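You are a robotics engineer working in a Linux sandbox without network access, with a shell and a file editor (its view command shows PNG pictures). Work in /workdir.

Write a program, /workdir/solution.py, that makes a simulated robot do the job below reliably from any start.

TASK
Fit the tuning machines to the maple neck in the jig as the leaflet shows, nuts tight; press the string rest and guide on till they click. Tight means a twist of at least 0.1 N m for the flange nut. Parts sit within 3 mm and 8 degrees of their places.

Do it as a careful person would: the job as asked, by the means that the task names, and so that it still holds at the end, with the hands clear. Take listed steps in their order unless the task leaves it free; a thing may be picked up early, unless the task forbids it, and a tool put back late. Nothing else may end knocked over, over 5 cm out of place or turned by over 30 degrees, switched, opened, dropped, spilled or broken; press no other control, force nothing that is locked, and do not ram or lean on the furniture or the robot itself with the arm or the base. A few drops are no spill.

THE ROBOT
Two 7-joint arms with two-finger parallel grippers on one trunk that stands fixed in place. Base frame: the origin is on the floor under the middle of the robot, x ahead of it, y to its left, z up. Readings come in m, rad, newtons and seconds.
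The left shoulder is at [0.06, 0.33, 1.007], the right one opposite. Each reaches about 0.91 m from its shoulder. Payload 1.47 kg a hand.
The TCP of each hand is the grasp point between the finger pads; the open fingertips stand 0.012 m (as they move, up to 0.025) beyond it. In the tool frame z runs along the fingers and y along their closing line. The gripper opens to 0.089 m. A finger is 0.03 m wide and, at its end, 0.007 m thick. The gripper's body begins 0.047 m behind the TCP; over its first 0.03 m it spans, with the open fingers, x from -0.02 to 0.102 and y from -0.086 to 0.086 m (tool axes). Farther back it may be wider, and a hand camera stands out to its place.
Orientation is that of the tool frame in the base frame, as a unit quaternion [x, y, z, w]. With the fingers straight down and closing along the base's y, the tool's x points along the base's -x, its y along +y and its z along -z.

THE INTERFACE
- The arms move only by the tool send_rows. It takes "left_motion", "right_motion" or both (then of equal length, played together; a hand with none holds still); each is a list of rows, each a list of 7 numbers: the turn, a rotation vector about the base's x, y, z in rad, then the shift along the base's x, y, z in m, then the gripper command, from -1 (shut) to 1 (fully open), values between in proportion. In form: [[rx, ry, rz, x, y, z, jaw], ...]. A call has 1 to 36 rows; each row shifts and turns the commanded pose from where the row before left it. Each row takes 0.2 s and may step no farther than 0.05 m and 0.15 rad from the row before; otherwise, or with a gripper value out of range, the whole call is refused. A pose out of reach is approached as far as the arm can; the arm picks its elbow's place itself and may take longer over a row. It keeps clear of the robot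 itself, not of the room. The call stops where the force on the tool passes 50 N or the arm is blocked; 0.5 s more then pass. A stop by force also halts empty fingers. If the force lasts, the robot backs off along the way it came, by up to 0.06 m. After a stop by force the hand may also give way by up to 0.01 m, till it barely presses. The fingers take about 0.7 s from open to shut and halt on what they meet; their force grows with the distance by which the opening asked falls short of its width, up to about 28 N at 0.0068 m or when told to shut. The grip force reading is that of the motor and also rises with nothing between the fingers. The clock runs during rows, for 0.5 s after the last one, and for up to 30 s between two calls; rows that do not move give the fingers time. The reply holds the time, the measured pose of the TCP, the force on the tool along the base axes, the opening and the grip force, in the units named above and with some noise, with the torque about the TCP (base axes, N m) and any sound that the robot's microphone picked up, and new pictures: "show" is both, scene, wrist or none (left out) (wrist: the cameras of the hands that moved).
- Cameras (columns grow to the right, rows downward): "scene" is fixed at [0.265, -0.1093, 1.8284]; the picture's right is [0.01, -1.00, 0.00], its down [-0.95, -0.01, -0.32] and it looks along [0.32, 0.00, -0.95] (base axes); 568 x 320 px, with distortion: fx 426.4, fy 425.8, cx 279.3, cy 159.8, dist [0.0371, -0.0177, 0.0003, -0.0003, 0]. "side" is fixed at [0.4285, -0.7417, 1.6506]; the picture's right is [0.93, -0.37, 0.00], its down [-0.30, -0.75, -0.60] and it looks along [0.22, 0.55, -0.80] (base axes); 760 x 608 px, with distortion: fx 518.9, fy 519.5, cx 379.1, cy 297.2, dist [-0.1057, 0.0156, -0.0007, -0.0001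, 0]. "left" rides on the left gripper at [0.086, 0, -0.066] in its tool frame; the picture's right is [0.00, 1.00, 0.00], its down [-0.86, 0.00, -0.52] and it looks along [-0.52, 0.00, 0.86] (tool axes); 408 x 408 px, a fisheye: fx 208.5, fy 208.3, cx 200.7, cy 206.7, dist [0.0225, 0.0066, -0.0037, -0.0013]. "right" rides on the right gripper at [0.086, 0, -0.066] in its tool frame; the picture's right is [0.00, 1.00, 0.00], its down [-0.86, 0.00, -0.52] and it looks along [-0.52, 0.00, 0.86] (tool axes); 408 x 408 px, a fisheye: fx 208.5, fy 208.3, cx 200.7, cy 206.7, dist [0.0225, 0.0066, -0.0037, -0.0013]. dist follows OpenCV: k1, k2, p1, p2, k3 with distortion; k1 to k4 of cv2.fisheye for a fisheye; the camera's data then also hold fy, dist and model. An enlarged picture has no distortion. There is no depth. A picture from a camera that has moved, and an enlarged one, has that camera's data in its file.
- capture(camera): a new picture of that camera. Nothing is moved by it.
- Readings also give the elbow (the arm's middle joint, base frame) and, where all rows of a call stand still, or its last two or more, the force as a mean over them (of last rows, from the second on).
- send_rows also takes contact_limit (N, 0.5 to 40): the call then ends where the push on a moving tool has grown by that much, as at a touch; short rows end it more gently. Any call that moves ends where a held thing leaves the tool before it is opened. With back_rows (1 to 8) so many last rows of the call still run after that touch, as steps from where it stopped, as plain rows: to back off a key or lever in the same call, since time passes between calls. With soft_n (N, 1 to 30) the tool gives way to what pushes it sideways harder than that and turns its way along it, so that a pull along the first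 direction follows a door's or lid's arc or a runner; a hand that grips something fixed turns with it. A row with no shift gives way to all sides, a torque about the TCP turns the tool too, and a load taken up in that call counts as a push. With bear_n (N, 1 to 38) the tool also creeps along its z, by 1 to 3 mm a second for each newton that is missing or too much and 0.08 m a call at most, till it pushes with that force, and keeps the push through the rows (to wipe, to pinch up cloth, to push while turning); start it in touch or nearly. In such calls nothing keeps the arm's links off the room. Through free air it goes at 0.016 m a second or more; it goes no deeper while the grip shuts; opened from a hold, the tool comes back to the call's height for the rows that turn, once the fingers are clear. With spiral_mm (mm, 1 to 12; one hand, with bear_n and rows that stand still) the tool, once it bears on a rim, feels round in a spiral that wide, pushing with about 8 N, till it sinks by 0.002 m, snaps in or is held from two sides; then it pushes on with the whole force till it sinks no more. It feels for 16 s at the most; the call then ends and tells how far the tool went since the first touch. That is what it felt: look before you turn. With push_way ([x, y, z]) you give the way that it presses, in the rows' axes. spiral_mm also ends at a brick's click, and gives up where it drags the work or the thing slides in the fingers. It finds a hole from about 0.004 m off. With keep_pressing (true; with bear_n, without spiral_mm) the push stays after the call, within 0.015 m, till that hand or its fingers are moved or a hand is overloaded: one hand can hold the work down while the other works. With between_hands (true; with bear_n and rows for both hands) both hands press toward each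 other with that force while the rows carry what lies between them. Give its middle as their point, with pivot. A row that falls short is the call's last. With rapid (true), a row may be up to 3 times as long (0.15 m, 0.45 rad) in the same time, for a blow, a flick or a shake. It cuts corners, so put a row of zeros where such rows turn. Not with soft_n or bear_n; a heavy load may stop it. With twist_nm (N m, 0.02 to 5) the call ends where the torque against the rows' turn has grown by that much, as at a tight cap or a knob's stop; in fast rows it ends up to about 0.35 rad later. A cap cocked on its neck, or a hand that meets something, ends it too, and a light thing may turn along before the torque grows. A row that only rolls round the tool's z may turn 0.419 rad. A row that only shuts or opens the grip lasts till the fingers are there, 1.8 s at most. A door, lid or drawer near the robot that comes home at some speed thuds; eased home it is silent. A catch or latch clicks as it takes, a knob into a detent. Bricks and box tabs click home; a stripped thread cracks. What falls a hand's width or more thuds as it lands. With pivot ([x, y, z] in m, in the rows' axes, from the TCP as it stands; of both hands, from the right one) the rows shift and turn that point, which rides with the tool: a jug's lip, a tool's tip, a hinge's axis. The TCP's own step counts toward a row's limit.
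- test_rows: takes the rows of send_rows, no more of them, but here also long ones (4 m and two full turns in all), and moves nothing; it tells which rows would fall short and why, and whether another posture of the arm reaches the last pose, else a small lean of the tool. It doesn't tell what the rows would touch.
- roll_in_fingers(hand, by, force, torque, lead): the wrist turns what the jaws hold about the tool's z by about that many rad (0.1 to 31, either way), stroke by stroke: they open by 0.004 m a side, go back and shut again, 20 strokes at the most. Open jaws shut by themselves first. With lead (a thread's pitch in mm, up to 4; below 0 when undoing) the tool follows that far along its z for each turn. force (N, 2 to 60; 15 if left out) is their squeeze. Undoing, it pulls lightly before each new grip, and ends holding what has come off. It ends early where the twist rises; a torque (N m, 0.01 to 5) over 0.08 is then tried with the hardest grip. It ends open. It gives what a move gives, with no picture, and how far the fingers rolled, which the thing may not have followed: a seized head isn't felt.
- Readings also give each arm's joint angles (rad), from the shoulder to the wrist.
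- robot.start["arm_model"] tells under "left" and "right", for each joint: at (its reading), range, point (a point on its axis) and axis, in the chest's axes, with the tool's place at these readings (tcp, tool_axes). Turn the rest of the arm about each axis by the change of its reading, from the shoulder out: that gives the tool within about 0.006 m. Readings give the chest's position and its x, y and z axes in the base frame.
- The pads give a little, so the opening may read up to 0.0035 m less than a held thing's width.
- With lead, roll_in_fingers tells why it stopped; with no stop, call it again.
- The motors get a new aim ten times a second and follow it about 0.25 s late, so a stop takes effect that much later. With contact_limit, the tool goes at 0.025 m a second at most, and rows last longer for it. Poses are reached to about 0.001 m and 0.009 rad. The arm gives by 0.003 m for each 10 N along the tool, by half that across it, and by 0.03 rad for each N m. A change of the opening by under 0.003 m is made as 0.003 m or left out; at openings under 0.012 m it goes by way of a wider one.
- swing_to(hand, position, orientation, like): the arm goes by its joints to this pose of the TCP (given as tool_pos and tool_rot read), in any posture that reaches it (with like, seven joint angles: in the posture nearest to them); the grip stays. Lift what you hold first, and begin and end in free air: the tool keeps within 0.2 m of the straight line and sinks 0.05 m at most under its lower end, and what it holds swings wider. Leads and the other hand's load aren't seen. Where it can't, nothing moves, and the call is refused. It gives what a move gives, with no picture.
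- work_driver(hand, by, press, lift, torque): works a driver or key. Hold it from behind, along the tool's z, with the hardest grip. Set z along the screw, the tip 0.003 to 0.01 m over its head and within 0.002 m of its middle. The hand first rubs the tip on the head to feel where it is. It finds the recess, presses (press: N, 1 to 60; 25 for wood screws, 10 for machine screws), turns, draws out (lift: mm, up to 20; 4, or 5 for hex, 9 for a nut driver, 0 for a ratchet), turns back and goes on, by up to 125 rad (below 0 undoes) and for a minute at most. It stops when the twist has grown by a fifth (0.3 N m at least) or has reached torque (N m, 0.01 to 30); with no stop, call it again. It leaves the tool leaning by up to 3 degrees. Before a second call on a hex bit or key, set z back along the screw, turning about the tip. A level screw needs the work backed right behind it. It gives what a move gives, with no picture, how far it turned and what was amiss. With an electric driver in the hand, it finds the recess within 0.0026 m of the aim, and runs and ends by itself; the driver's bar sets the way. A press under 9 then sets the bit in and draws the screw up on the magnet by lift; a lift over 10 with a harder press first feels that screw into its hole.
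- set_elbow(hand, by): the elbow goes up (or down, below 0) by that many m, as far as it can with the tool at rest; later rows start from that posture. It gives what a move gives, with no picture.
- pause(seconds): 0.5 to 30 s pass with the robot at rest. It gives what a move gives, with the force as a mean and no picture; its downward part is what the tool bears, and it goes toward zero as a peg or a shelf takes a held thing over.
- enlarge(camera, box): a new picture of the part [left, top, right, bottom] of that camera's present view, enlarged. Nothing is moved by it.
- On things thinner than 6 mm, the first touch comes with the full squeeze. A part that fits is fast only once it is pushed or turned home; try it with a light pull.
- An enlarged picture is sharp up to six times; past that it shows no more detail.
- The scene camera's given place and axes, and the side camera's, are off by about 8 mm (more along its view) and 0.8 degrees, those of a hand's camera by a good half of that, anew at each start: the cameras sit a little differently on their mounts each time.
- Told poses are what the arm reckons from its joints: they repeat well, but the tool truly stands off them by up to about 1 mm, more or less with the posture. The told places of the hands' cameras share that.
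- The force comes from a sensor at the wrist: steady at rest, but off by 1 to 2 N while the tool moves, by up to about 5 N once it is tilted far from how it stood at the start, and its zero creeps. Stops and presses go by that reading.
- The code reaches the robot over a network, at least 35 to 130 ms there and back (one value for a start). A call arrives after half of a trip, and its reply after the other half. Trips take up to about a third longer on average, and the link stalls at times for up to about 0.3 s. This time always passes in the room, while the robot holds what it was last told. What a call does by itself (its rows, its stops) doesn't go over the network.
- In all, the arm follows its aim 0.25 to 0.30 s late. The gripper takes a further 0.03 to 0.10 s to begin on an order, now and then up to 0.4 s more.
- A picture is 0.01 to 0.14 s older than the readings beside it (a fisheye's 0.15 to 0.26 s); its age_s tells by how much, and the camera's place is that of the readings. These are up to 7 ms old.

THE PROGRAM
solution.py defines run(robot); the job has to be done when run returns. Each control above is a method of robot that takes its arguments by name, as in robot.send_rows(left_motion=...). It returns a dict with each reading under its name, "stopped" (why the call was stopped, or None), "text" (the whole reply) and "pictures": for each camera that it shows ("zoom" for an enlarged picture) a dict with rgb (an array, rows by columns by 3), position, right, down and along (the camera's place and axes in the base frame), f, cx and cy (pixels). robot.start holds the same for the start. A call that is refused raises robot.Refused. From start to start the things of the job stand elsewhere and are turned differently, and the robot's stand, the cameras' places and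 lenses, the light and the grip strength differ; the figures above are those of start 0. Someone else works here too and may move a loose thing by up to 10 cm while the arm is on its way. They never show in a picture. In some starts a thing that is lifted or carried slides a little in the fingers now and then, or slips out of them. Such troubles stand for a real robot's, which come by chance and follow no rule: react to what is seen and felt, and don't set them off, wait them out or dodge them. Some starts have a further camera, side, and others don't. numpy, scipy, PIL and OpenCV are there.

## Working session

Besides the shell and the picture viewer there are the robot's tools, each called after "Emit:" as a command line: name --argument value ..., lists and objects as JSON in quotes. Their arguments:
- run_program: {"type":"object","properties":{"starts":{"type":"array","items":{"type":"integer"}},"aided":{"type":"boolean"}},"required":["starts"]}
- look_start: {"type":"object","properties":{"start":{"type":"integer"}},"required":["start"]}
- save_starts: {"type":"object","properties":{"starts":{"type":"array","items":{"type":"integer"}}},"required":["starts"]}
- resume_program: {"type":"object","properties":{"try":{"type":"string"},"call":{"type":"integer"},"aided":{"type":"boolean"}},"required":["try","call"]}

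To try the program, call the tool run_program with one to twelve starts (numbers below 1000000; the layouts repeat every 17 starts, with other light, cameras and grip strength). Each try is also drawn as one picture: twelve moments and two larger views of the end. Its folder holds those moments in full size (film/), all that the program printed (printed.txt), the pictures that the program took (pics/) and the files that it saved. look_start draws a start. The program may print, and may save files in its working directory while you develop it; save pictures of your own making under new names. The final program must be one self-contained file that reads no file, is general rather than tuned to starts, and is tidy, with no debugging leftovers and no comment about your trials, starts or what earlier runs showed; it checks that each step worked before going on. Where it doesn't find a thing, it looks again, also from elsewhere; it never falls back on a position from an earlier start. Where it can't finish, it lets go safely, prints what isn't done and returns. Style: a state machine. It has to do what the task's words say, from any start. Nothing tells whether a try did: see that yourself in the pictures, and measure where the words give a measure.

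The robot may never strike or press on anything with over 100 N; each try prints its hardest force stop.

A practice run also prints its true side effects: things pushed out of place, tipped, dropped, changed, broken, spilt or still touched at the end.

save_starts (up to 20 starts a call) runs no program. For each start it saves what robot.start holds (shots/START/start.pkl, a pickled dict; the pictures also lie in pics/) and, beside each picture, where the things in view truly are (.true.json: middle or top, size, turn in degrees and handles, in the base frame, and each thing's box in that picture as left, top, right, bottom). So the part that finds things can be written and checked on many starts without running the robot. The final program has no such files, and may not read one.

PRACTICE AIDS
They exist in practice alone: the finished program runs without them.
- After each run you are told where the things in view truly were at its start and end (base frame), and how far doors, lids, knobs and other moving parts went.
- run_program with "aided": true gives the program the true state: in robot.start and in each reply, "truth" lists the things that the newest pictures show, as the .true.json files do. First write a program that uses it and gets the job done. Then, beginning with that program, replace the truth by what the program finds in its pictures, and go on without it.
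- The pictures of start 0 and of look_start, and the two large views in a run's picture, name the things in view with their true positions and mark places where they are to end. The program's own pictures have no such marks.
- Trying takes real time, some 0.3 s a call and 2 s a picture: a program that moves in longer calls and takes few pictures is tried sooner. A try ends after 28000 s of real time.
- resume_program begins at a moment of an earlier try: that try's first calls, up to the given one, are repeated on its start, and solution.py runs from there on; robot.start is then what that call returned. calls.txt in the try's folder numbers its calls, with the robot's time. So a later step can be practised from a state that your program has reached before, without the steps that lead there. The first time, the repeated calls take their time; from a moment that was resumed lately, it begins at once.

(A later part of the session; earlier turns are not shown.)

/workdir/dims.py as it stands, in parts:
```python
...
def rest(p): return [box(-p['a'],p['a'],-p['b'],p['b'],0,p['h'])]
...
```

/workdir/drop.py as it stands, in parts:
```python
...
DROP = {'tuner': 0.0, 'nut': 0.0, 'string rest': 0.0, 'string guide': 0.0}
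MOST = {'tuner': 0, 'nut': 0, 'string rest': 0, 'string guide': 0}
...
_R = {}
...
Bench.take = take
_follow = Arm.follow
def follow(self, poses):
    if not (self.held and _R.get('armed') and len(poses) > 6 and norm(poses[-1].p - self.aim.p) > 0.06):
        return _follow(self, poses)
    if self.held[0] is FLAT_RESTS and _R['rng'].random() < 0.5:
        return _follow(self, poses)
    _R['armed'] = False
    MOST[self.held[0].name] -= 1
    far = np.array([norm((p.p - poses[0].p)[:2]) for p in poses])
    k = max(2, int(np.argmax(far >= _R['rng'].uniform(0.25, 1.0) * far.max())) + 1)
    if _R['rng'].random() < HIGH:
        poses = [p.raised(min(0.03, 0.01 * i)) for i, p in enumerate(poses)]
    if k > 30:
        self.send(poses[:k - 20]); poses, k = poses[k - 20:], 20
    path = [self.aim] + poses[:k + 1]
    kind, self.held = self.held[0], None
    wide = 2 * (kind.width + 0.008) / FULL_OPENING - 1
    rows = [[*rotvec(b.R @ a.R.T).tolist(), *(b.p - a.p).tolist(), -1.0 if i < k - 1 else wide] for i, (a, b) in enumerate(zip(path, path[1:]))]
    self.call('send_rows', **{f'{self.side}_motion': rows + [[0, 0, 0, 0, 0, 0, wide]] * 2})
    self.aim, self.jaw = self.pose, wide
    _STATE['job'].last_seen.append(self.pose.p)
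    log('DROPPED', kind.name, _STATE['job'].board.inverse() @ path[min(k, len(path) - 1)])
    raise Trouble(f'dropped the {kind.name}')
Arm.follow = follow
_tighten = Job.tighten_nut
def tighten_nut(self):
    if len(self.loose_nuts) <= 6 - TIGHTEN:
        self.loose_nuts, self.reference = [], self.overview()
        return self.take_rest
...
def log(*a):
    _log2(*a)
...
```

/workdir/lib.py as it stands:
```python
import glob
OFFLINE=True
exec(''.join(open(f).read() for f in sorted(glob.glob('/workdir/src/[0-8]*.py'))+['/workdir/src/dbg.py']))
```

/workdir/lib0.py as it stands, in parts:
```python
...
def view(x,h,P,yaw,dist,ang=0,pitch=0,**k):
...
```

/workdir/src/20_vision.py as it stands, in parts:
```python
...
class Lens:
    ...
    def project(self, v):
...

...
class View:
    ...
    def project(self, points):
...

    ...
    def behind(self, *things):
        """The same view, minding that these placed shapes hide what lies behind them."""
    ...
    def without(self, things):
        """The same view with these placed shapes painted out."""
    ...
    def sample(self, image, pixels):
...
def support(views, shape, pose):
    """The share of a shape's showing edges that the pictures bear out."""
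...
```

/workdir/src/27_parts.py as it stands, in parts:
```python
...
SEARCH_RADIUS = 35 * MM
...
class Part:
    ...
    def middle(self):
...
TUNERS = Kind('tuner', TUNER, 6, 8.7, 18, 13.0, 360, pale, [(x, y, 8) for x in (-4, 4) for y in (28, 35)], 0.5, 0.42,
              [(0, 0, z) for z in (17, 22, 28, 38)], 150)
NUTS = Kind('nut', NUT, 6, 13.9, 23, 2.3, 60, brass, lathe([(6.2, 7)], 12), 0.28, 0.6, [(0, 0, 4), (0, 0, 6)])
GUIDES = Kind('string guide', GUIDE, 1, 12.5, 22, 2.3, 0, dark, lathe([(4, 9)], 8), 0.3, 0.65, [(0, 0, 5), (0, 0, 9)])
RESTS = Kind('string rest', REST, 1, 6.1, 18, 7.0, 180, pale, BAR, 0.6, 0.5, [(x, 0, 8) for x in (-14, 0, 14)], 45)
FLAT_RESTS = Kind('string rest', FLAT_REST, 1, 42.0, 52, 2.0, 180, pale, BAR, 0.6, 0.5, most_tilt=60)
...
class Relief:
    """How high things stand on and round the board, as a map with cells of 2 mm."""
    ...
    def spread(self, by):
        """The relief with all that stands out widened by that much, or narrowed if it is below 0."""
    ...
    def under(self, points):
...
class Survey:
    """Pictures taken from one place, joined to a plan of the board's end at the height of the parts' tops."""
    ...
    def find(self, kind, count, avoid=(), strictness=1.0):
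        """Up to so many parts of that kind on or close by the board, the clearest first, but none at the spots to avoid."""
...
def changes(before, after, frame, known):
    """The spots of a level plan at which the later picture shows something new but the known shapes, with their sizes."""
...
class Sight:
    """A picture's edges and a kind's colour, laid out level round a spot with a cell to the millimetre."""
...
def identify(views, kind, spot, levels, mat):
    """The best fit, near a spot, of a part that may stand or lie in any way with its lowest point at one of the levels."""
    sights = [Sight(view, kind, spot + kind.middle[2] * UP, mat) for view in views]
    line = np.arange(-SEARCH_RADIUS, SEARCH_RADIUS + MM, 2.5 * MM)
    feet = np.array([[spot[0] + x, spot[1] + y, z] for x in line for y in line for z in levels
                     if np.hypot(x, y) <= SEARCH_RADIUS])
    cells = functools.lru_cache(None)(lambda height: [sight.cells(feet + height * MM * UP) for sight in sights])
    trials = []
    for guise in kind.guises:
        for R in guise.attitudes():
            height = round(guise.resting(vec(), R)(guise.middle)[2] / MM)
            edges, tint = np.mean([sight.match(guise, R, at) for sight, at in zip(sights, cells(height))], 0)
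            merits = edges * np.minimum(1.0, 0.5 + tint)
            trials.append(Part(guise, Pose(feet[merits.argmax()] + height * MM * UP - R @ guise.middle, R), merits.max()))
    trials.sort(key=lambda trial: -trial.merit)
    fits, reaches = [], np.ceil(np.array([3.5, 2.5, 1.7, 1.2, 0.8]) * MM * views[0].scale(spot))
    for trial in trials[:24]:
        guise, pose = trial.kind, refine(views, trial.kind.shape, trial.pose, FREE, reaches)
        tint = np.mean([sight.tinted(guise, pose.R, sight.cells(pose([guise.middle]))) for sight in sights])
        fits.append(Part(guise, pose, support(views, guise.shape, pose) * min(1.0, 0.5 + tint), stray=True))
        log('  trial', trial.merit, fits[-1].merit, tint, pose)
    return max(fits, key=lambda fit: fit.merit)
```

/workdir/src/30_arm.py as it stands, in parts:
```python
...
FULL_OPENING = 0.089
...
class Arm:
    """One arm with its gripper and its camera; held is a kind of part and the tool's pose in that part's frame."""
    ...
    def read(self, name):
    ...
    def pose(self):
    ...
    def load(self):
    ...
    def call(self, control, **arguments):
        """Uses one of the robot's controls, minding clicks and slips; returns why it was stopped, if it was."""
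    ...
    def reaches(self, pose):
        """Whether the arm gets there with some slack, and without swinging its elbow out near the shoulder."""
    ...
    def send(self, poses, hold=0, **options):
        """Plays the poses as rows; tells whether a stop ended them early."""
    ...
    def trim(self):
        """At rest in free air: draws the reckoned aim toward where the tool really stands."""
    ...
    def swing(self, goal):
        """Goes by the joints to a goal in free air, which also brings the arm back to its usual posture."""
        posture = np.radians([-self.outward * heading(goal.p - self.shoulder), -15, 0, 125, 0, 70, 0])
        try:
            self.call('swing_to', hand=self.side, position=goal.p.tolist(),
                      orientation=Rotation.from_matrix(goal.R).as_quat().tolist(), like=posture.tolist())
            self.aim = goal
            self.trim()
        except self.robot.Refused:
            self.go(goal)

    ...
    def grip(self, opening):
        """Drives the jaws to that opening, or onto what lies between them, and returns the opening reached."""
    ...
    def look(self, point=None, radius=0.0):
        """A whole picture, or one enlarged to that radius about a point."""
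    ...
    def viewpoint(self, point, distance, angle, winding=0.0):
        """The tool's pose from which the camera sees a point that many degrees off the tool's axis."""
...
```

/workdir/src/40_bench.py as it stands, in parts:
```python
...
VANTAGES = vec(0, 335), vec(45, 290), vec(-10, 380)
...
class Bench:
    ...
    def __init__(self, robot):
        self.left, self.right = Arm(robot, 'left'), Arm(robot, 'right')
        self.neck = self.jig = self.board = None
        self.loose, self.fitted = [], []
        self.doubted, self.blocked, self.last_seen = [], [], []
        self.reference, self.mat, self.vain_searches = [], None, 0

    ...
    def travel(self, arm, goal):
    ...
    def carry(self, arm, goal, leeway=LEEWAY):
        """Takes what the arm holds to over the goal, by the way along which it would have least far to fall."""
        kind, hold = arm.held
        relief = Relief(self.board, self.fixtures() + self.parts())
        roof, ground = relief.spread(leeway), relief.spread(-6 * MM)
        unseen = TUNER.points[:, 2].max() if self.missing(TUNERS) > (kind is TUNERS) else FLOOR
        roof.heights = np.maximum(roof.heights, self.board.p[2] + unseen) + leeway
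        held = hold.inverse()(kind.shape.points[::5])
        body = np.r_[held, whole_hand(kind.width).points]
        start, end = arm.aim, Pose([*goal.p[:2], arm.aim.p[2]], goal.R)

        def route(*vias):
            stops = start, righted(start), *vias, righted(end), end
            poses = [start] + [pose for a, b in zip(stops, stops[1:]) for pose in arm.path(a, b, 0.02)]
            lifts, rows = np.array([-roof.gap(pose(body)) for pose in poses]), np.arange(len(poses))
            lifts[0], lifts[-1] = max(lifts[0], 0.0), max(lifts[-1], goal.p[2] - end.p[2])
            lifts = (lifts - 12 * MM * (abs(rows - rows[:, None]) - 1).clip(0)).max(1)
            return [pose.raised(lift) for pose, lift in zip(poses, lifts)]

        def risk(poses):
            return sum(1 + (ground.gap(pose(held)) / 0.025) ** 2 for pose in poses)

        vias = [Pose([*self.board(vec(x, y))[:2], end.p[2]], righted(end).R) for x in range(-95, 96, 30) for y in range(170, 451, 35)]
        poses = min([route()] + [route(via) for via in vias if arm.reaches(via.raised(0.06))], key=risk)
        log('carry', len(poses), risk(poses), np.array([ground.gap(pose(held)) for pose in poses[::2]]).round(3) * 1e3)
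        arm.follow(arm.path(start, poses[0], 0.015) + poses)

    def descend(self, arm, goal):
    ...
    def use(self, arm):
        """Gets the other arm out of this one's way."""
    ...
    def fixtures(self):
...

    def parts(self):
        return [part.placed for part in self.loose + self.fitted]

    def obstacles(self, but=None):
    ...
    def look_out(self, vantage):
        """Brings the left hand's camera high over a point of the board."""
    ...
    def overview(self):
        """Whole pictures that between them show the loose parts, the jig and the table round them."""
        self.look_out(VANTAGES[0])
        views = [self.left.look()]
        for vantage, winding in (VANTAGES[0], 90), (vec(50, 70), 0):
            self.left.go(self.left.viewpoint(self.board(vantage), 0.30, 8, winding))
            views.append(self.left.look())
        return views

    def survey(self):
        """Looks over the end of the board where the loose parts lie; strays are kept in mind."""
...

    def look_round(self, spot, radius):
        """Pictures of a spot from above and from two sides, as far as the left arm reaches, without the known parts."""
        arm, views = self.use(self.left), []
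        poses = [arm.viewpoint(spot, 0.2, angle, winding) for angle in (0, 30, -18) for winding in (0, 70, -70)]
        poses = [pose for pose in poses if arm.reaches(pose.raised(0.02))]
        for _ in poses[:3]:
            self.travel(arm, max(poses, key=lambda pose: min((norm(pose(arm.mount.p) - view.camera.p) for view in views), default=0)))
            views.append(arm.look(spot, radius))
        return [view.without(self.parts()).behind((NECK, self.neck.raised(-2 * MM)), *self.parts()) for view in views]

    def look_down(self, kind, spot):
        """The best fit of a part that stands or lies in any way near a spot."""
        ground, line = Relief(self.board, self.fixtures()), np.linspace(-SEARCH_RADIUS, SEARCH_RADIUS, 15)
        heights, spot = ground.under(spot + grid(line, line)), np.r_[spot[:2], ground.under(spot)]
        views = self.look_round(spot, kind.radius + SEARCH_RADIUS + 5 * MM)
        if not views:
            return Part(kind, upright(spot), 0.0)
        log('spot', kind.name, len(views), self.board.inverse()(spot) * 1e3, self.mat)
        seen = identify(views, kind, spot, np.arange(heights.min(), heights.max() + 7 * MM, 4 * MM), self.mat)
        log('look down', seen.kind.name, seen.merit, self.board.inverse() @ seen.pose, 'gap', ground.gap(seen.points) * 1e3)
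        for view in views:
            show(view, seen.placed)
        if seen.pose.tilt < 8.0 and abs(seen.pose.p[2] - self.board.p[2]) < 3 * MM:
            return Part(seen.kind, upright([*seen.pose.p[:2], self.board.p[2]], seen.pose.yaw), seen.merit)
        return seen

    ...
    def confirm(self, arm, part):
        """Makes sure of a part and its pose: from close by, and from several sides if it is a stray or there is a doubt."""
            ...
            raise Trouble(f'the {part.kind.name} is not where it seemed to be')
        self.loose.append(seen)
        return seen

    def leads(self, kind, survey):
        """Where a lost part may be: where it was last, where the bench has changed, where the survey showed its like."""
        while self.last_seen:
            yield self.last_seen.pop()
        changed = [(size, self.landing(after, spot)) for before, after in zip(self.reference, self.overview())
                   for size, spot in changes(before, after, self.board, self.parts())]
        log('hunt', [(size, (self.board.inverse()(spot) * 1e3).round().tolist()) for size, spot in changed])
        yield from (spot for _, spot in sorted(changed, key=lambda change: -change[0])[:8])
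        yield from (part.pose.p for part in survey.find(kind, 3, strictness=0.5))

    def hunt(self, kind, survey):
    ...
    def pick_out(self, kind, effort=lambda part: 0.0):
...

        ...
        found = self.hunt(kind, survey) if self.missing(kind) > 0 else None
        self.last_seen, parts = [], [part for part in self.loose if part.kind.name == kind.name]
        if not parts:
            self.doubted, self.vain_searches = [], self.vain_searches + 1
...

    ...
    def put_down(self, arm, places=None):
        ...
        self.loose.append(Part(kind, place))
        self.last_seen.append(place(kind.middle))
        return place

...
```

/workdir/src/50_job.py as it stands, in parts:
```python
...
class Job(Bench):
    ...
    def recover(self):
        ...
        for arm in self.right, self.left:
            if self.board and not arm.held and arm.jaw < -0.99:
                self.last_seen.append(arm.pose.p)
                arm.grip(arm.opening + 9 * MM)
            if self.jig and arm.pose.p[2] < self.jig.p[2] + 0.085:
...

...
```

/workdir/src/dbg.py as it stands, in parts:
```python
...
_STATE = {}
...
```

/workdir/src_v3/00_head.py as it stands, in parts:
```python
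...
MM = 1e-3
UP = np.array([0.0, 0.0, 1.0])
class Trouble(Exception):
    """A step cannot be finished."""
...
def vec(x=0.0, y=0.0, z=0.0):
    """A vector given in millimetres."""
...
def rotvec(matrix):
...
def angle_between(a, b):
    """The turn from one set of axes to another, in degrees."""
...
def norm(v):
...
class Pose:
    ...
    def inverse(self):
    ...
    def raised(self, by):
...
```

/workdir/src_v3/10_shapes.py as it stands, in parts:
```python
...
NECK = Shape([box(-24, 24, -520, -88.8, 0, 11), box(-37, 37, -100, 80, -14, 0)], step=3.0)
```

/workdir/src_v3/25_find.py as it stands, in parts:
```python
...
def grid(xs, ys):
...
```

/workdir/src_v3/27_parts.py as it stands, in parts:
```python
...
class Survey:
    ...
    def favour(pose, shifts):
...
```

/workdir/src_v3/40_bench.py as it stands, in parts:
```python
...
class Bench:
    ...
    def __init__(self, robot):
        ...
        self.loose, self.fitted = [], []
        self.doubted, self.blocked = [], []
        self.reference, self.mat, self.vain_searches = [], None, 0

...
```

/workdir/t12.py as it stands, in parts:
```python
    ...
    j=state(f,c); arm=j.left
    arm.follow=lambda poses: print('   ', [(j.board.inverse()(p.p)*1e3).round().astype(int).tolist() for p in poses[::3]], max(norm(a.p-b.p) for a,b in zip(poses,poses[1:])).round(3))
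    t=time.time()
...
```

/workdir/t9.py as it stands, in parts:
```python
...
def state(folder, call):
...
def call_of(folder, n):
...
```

View /workdir/pics/a.png

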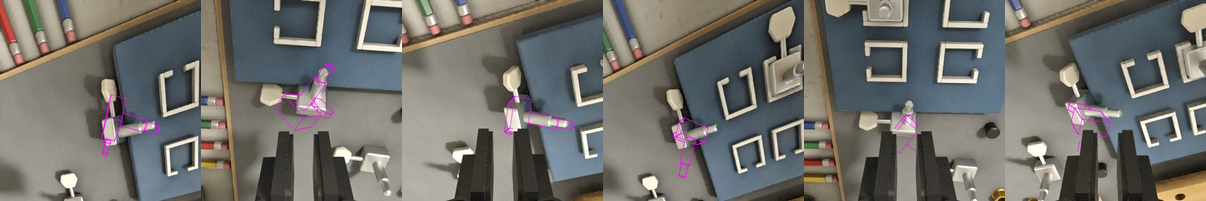

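```bash
cd /workdir; grep -n "spot\|look down" runs/039_start101/log.txt | head -8 | cut -c1-140; grep -A24 "c148 v56 spot" runs/039_start101/log.txt | cut -c1-120 | sed -n '2,25p' | awk 'NR%3==1'; cat > t14.py <<'PY'
from t9 import *
import lib,time
f='039_start101'; j=state(f,call_of(f,54)); sv=Survey([load(39,k,101) for k in range(42,46)],j.board); mat=sv.hue
for kind in TUNERS,NUTS,RESTS,GUIDES:
    for p in sv.find(kind,3 if kind in(GUIDES,TUNERS) else kind.count): print(kind.name,round(p.merit,2),j.board.inverse()@p.pose)
views=[load(39,k,101) for k in (54,55,56)]
spot=j.board(vec(72,208,0))
s=identify([v.without([p.placed for p in j.fitted]) for v in views],TUNERS,spot,spot[2]+np.arange(0,28,4)*MM,mat)
print(s.merit,j.board.inverse()@s.pose)
PY
python3 t14.py | cut -c1-110 | awk 'NR<=18 || NR%4==0 || /^0/'
```

```text
55: 258 c131 v48 spot tuner 3 [78.0, 140.2, 15.0] [137.0, 132.0, 121.0]
80: 258 c131 v48 look down tuner 0.25 <[77.9, 158.9, 33.4] yaw 165.4 tilt 91.6> gap 3.50
81: 277 c135 v50 spot tuner 2 [-164.6, -289.6, -9.0] [137.0, 132.0, 121.0]
106: 277 c135 v50 look down tuner 0.28 <[-152.4, -255.3, 34.6] yaw -171.1 tilt 101.3> gap 12.47
108: 312 c148 v56 spot tuner 3 [72.2, 208.0, -0.0] [137.0, 132.0, 121.0]
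133: 312 c148 v56 look down tuner 0.23 <[79.8, 201.5, 32.3] yaw 60.3 tilt 90.4> gap -0.65
134: 341 c154 v59 spot tuner 3 [65.3, 175.9, 15.0] [137.0, 132.0, 121.0]
159: 341 c154 v59 look down tuner 0.22 <[71.4, 183.9, 39.9] yaw 3.6 tilt 76.1> gap 3.22
 312 c148 v56   trial 0.24 0.23 0.58 <[641.2, 150.1, 815.7] yaw 14.2 tilt 117.6>
 312 c148 v56   trial 0.21 0.21 0.67 <[619.0, 151.1, 808.4] yaw -38.9 tilt 115.6>
 312 c148 v56   trial 0.21 0.20 0.67 <[631.1, 141.5, 805.3] yaw -1.3 tilt 132.8>
 312 c148 v56   trial 0.21 0.19 0.58 <[659.7, 148.5, 786.6] yaw 80.9 tilt 58.3>
 312 c148 v56   trial 0.21 0.16 0.33 <[637.1, 165.7, 773.8] yaw -88.3 tilt 88.9>
 312 c148 v56   trial 0.20 0.20 0.58 <[654.1, 162.9, 796.9] yaw 84.9 tilt 133.0>
 312 c148 v56   trial 0.20 0.14 0.17 <[632.0, 165.9, 778.0] yaw -102.2 tilt 92.4>
 312 c148 v56   trial 0.20 0.18 0.58 <[631.0, 163.2, 819.0] yaw -179.8 tilt 107.2>
tuner 0.72 <[2.8, 258.9, 0.0] yaw -97.1 tilt 0.0>
tuner 0.71 <[3.3, 395.1, 0.0] yaw -94.1 tilt 0.0>
tuner 0.71 <[104.4, 410.9, 0.0] yaw 12.5 tilt 0.0>
nut 0.88 <[-43.1, 300.0, 0.0] yaw 33.5 tilt 0.0>
nut 0.82 <[-45.7, 424.3, 0.0] yaw 41.0 tilt 0.0>
nut 0.82 <[-92.9, 353.4, 0.0] yaw 24.1 tilt 0.0>
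nut 0.8 <[-97.0, 318.5, 0.0] yaw -4.4 tilt 0.0>
nut 0.78 <[-50.8, 384.3, 0.0] yaw 47.2 tilt 0.0>
nut 0.73 <[-86.6, 456.5, 0.0] yaw 43.2 tilt 0.0>
string rest 0.89 <[-74.4, 228.1, 0.0] yaw -0.1 tilt 0.0>
string guide 0.73 <[-8.1, 215.9, 0.0] yaw 0.0 tilt 0.0>
string guide 0.34 <[99.7, 201.5, 0.0] yaw 0.0 tilt 0.0>
   0 c0 v0   trial 0.33 0.26 0.00 <[629.8, 160.8, 767.8] yaw -93.7 tilt 55.7>
   0 c0 v0   trial 0.25 0.23 0.17 <[629.3, 157.6, 767.6] yaw -92.8 tilt 27.3>
   0 c0 v0   trial 0.24 0.25 0.08 <[629.4, 159.4, 768.1] yaw -91.8 tilt 47.4>
   0 c0 v0   trial 0.23 0.22 0.50 <[641.1, 150.0, 815.6] yaw 14.0 tilt 117.8>
   0 c0 v0   trial 0.23 0.19 0.50 <[662.4, 155.8, 763.6] yaw 88.5 tilt 12.9>
   0 c0 v0   trial 0.22 0.17 0.42 <[636.8, 165.8, 773.3] yaw -87.9 tilt 89.1>
   0 c0 v0   trial 0.22 0.16 0.33 <[656.3, 160.9, 772.2] yaw 78.6 tilt 92.3>
   0 c0 v0   trial 0.22 0.15 0.75 <[624.3, 188.0, 765.7] yaw -162.7 tilt 4.3>
   0 c0 v0   trial 0.21 0.23 0.00 <[629.7, 160.8, 768.7] yaw -93.5 tilt 60.5>
   0 c0 v0   trial 0.21 0.13 0.50 <[616.5, 184.4, 756.6] yaw -149.6 tilt 11.5>
   0 c0 v0   trial 0.21 0.21 0.67 <[619.0, 151.0, 808.6] yaw -38.1 tilt 115.9>
0.2804714 <[64.5, 206.6, 17.8] yaw -93.6 tilt 88.9>
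```

```bash
cd /workdir; cat > t15.py <<'PY'
from t9 import *
import sys
run,st=int(sys.argv[1]),int(sys.argv[2]); f='%03d_start%d'%(run,st); last=int(sys.argv[3])
name,d=pickle.load(open('runs/%s/s%04d.pkl'%(f,call_of(f,last)),'rb')); refs=[v[1] for v in d['reference'][1]]
j=state(f,call_of(f,last)); top=[];bot=[]
for a,b in zip(refs,range(last-2,last+1)):
    A,B=load(run,a,st),load(run,b,st)
    print(a,b,(A.tool.p-B.tool.p).round(4)*1e3,angle_between(A.tool.R,B.tool.R))
    plan=j.board(grid(np.arange(-0.16,0.3,2*MM),np.arange(-0.2,0.56,2*MM)))
    old,new=(v.sample(v.tones,v.project(plan)) for v in (A,B))
    near=np.ones((3,3)); dif=np.maximum(new-cv2.dilate(old,near),cv2.erode(old,near)-new).max(-1)>0.05
    he=cv2.morphologyEx(new,cv2.MORPH_GRADIENT,np.ones((5,5))).max(-1)>0.1
    im=new.copy(); im[dif&he]=(1,0,1); top.append(old); bot.append(im)
Image.fromarray((np.vstack([np.hstack(top),np.hstack(bot)]).clip(0,1)*255).astype(np.uint8)).save('pics/a.png')
PY
python3 t15.py 39 101 53
```

```text
17 51 [-0.2 -1.  -0.1] 0.35110112561643914
18 52 [-0.3  0.3 -0.4] 0.17722471687826183
19 53 [-0.2 -1.3  0. ] 0.27388191448559507
```

View /workdir/pics/a.png

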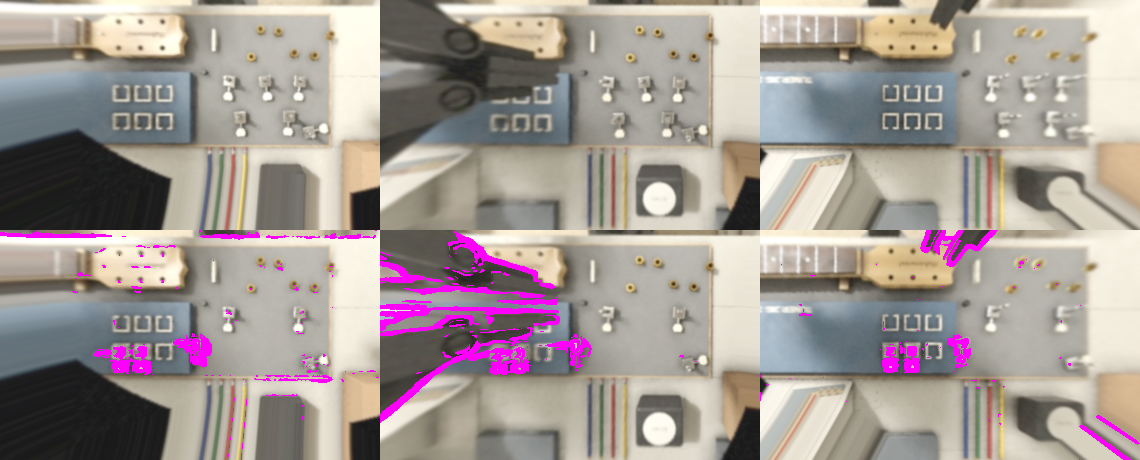

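```bash
cd /workdir; python3 - <<'PY'
p='src/40_bench.py'; s=open(p).read()
s=s.replace("        self.doubted, self.blocked, self.last_seen = [], [], []\n","        self.doubted, self.blocked = [], []\n")
s=s.replace("        self.last_seen.append(place(kind.middle))\n","")
s=s.replace('''        """Where a lost part may be: where it was last, where the bench has changed, where the survey showed its like."""
        while self.last_seen:
            yield self.last_seen.pop()
''','''        """Where a lost part may be: where the bench has changed, and where the survey showed something like one."""
''')
s=s.replace("        yield from (spot for _, spot in sorted(changed, key=lambda change: -change[0])[:8])\n        yield from (part.pose.p for part in survey.find(kind, 3, strictness=0.5))\n",
"        return ([spot for _, spot in sorted(changed, key=lambda change: -change[0])[:8]]\n                + [part.pose.p for part in survey.find(kind, 3, strictness=0.5)])\n")
s=s.replace("for size, spot in changes(before, after, self.board, self.parts())]","for size, spot in changes(before, after, self.board, [part.placed for part in self.known()])]")
s=s.replace("        self.last_seen, parts = [], [part for part in self.loose if part.kind.name == kind.name]\n","        parts = [part for part in self.loose if part.kind.name == kind.name]\n")
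s=s.replace('''    def parts(self):
        return [part.placed for part in self.loose + self.fitted]
''','''    def known(self):
        return [part for part in self.loose + self.fitted if part.sure]
''')
s=s.replace("relief = Relief(self.board, self.fixtures() + self.parts())","relief = Relief(self.board, self.fixtures() + [part.placed for part in self.loose + self.fitted])")
a=s.index("    def look_round(self"); b=s.index("    def look_down(self")
s=s[:a]+'''    def look_round(self, kind, spot):
        """Pictures of a spot from above and from two sides, without the known parts of that kind."""
        arm, views = self.use(self.left), []
        poses = [arm.viewpoint(spot, 0.19, angle, winding) for angle in (0, 28, -18) for winding in (0, 70, -70)]
        poses = [pose for pose in poses if arm.reaches(pose.raised(0.02))]
        arm.grip(FULL_OPENING)
        for _ in poses[:3]:
            taken = np.array([view.camera.p for view in views])
            self.travel(arm, max(poses, key=lambda pose: norm(taken - pose(arm.mount.p)).min()) if views else poses[0])
            views.append(arm.look(spot, kind.radius + SEARCH_RADIUS + 5 * MM))
        alike = [part.placed for part in self.known() if part.kind.name == kind.name]
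        return [view.without(alike).behind((NECK, self.neck.raised(-2 * MM)), *alike) for view in views]

'''+s[b:]
s=s.replace("views = self.look_round(spot, kind.radius + SEARCH_RADIUS + 5 * MM)","views = self.look_round(kind, spot)")
s=s.replace('''        self.look_out(VANTAGES[0])
        views =''','''        self.look_out(VANTAGES[0])
        self.left.grip(FULL_OPENING)
        views =''')
s=s.replace('''        self.loose.append(seen)
        return seen

    def leads''','''        return self.note(seen)

    def note(self, seen):
        """Keeps a part in mind, in place of whatever else was less surely seen there."""
        self.loose = [part for part in self.loose if part.sure or norm(seen.points - part.middle).min() > 10 * MM] + [seen]
        return seen

    def leads''')
s=s.replace('''                    self.loose.append(seen)
                    return seen
''','''                    return self.note(seen)
''')
s=s.replace('''        roof, ground = relief.spread(leeway), relief.spread(-6 * MM)
''','''        walls, roof, ground = relief.spread(0.025), relief.spread(leeway), relief.spread(-6 * MM)
''')
s=s.replace('''        arm.follow(arm.path(start, poses[0], 0.015) + poses)
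''','''        clear = list(itertools.takewhile(lambda pose: walls.under(pose(held)).max() < self.board.p[2] + 13 * MM, poses[1:]))
        arm.follow(arm.path(start, poses[0], 0.015) + poses[:1] + clear, guarded=poses[1 + len(clear):])
''')
s=s.replace('''"""Takes what the arm holds to over the goal, by the way along which it would have least far to fall."""''','''"""Takes what the arm holds to over the goal, by the way along which it would have least far to fall.

        Near anything tall the hand goes by feel, since a part that has slid in the fingers hangs lower than reckoned.
        """''')
open(p,'w').write(s)

p='src/30_arm.py'; s=open(p).read()
s=s.replace('''    def follow(self, poses):
        """Plays the poses through free air and comes to rest."""
        if self.send(poses, hold=4):
''','''    def follow(self, poses, guarded=()):
        """Plays the poses through free air, then the guarded ones, which end at a touch, and comes to rest."""
        if self.send(poses, hold=0 if guarded else 4) or guarded and self.send(guarded, hold=4, contact_limit=6.0):
''')
s=s.replace('''            self.aim = goal
            self.trim()
''','''            self.aim = goal
            self.follow([])
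''')
open(p,'w').write(s)

p='src/50_job.py'; s=open(p).read()
s=s.replace('''            if self.board and not arm.held and arm.jaw < -0.99:
                self.last_seen.append(arm.pose.p)
                arm.grip''','''            if not arm.held and arm.jaw < -0.99:
                arm.grip''')
open(p,'w').write(s)

p='src/27_parts.py'; s=open(p).read()
s=s.replace("merits = edges * np.minimum(1.0, 0.5 + tint)","merits = edges * favour(tint)")
s=s.replace("support(views, guise.shape, pose) * min(1.0, 0.5 + tint)","support(views, guise.shape, pose) * favour(tint)")
s=s.replace('''    sights = [Sight(view, kind, spot + kind.middle[2] * UP, mat) for view in views]
''','''    def favour(tint):
        return np.minimum(1.0, tint + (0.85 if kind is TUNERS else 0.5))

    sights = [Sight(view, kind, spot + kind.middle[2] * UP, mat) for view in views]
''')
s=s.replace("for trial in trials[:24]:","for trial in trials[:16]:")
open(p,'w').write(s)

p='drop.py'; s=open(p).read()
a=s.index("_follow = Arm.follow"); b=s.index("_tighten =")
s=s[:a]+'''_follow = Arm.follow
def follow(self, poses, guarded=()):
    every = list(poses) + list(guarded)
    if not (self.held and _R.get('armed') and len(every) > 6 and norm(every[-1].p - self.aim.p) > 0.06):
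        return _follow(self, poses, guarded)
    if self.held[0] is FLAT_RESTS and _R['rng'].random() < 0.5:
        return _follow(self, poses, guarded)
    _R['armed'] = False
    MOST[self.held[0].name] -= 1
    far = np.array([norm((p.p - every[0].p)[:2]) for p in every])
    k = max(2, int(np.argmax(far >= _R['rng'].uniform(0.3, 1.0) * far.max())) + 1)
    slow = k > len(poses) + 1
    if _R['rng'].random() < HIGH:
        every, slow = [p.raised(min(0.03, 0.01 * i)) for i, p in enumerate(every)], False
    if slow:
        self.send(every[:k - 1], hold=2); every = self.path(self.aim, every[k - 1], 0.005) + self.path(every[k - 1], every[min(k, len(every) - 1)], 0.005); k = int(_R['rng'].integers(1, len(every) + 1))
    if k > 30:
        self.send(every[:k - 20]); every, k = every[k - 20:], 20
    path = [self.aim] + every[:k + 2]
    kind, self.held = self.held[0], None
    wide = 2 * (kind.width + 0.008) / FULL_OPENING - 1
    rows = [[*rotvec(b.R @ a.R.T).tolist(), *(b.p - a.p).tolist(), -1.0 if i < k - 1 else wide] for i, (a, b) in enumerate(zip(path, path[1:]))]
    self.call('send_rows', **{f'{self.side}_motion': rows + [[0, 0, 0, 0, 0, 0, wide]] * 2})
    self.aim, self.jaw = self.pose, wide
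    log('DROPPED', kind.name, 'slow' * slow, _STATE['job'].board.inverse() @ path[min(k, len(path) - 1)])
    raise Trouble(f'dropped the {kind.name}')
Arm.follow = follow
'''+s[b:]
open(p,'w').write(s)
PY
grep -n "last_seen\|self.parts()" src/*.py drop.py; sed -i 's/arm.follow=lambda poses:/arm.follow=lambda poses,guarded=(): print(len(poses),len(guarded)) or/' t12.py; python3 t12.py | head -8; python3 t14.py | tail -1
cat > /tmp/x.py <<'E'
END_AT, LIMIT, HIGH = 'sight_jig', 900, 0.5
DROP['tuner'], MOST['tuner'] = 0.6, 4
E
./mk.sh drop.py /tmp/x.py
```

```text
   0 c0 v0 carry 12 17.47 [16.0, 19.0, 23.0, 14.0, 14.0, 14.0]
4 9
    [[72, 279, 54], [73, 239, 57]] 0.02
seat_tuner 64 0.2 1
   0 c0 v0 carry 15 21.67 [16.0, 16.0, 16.0, 15.0, 19.0, 23.0, 14.0, 14.0]
6 10
    [[-15, 375, 54], [2, 340, 54]] 0.019
seat_tuner 112 0.2 1
0.44421843 <[64.9, 201.9, 9.2] yaw -93.6 tilt 55.7>
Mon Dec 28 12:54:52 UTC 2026
```

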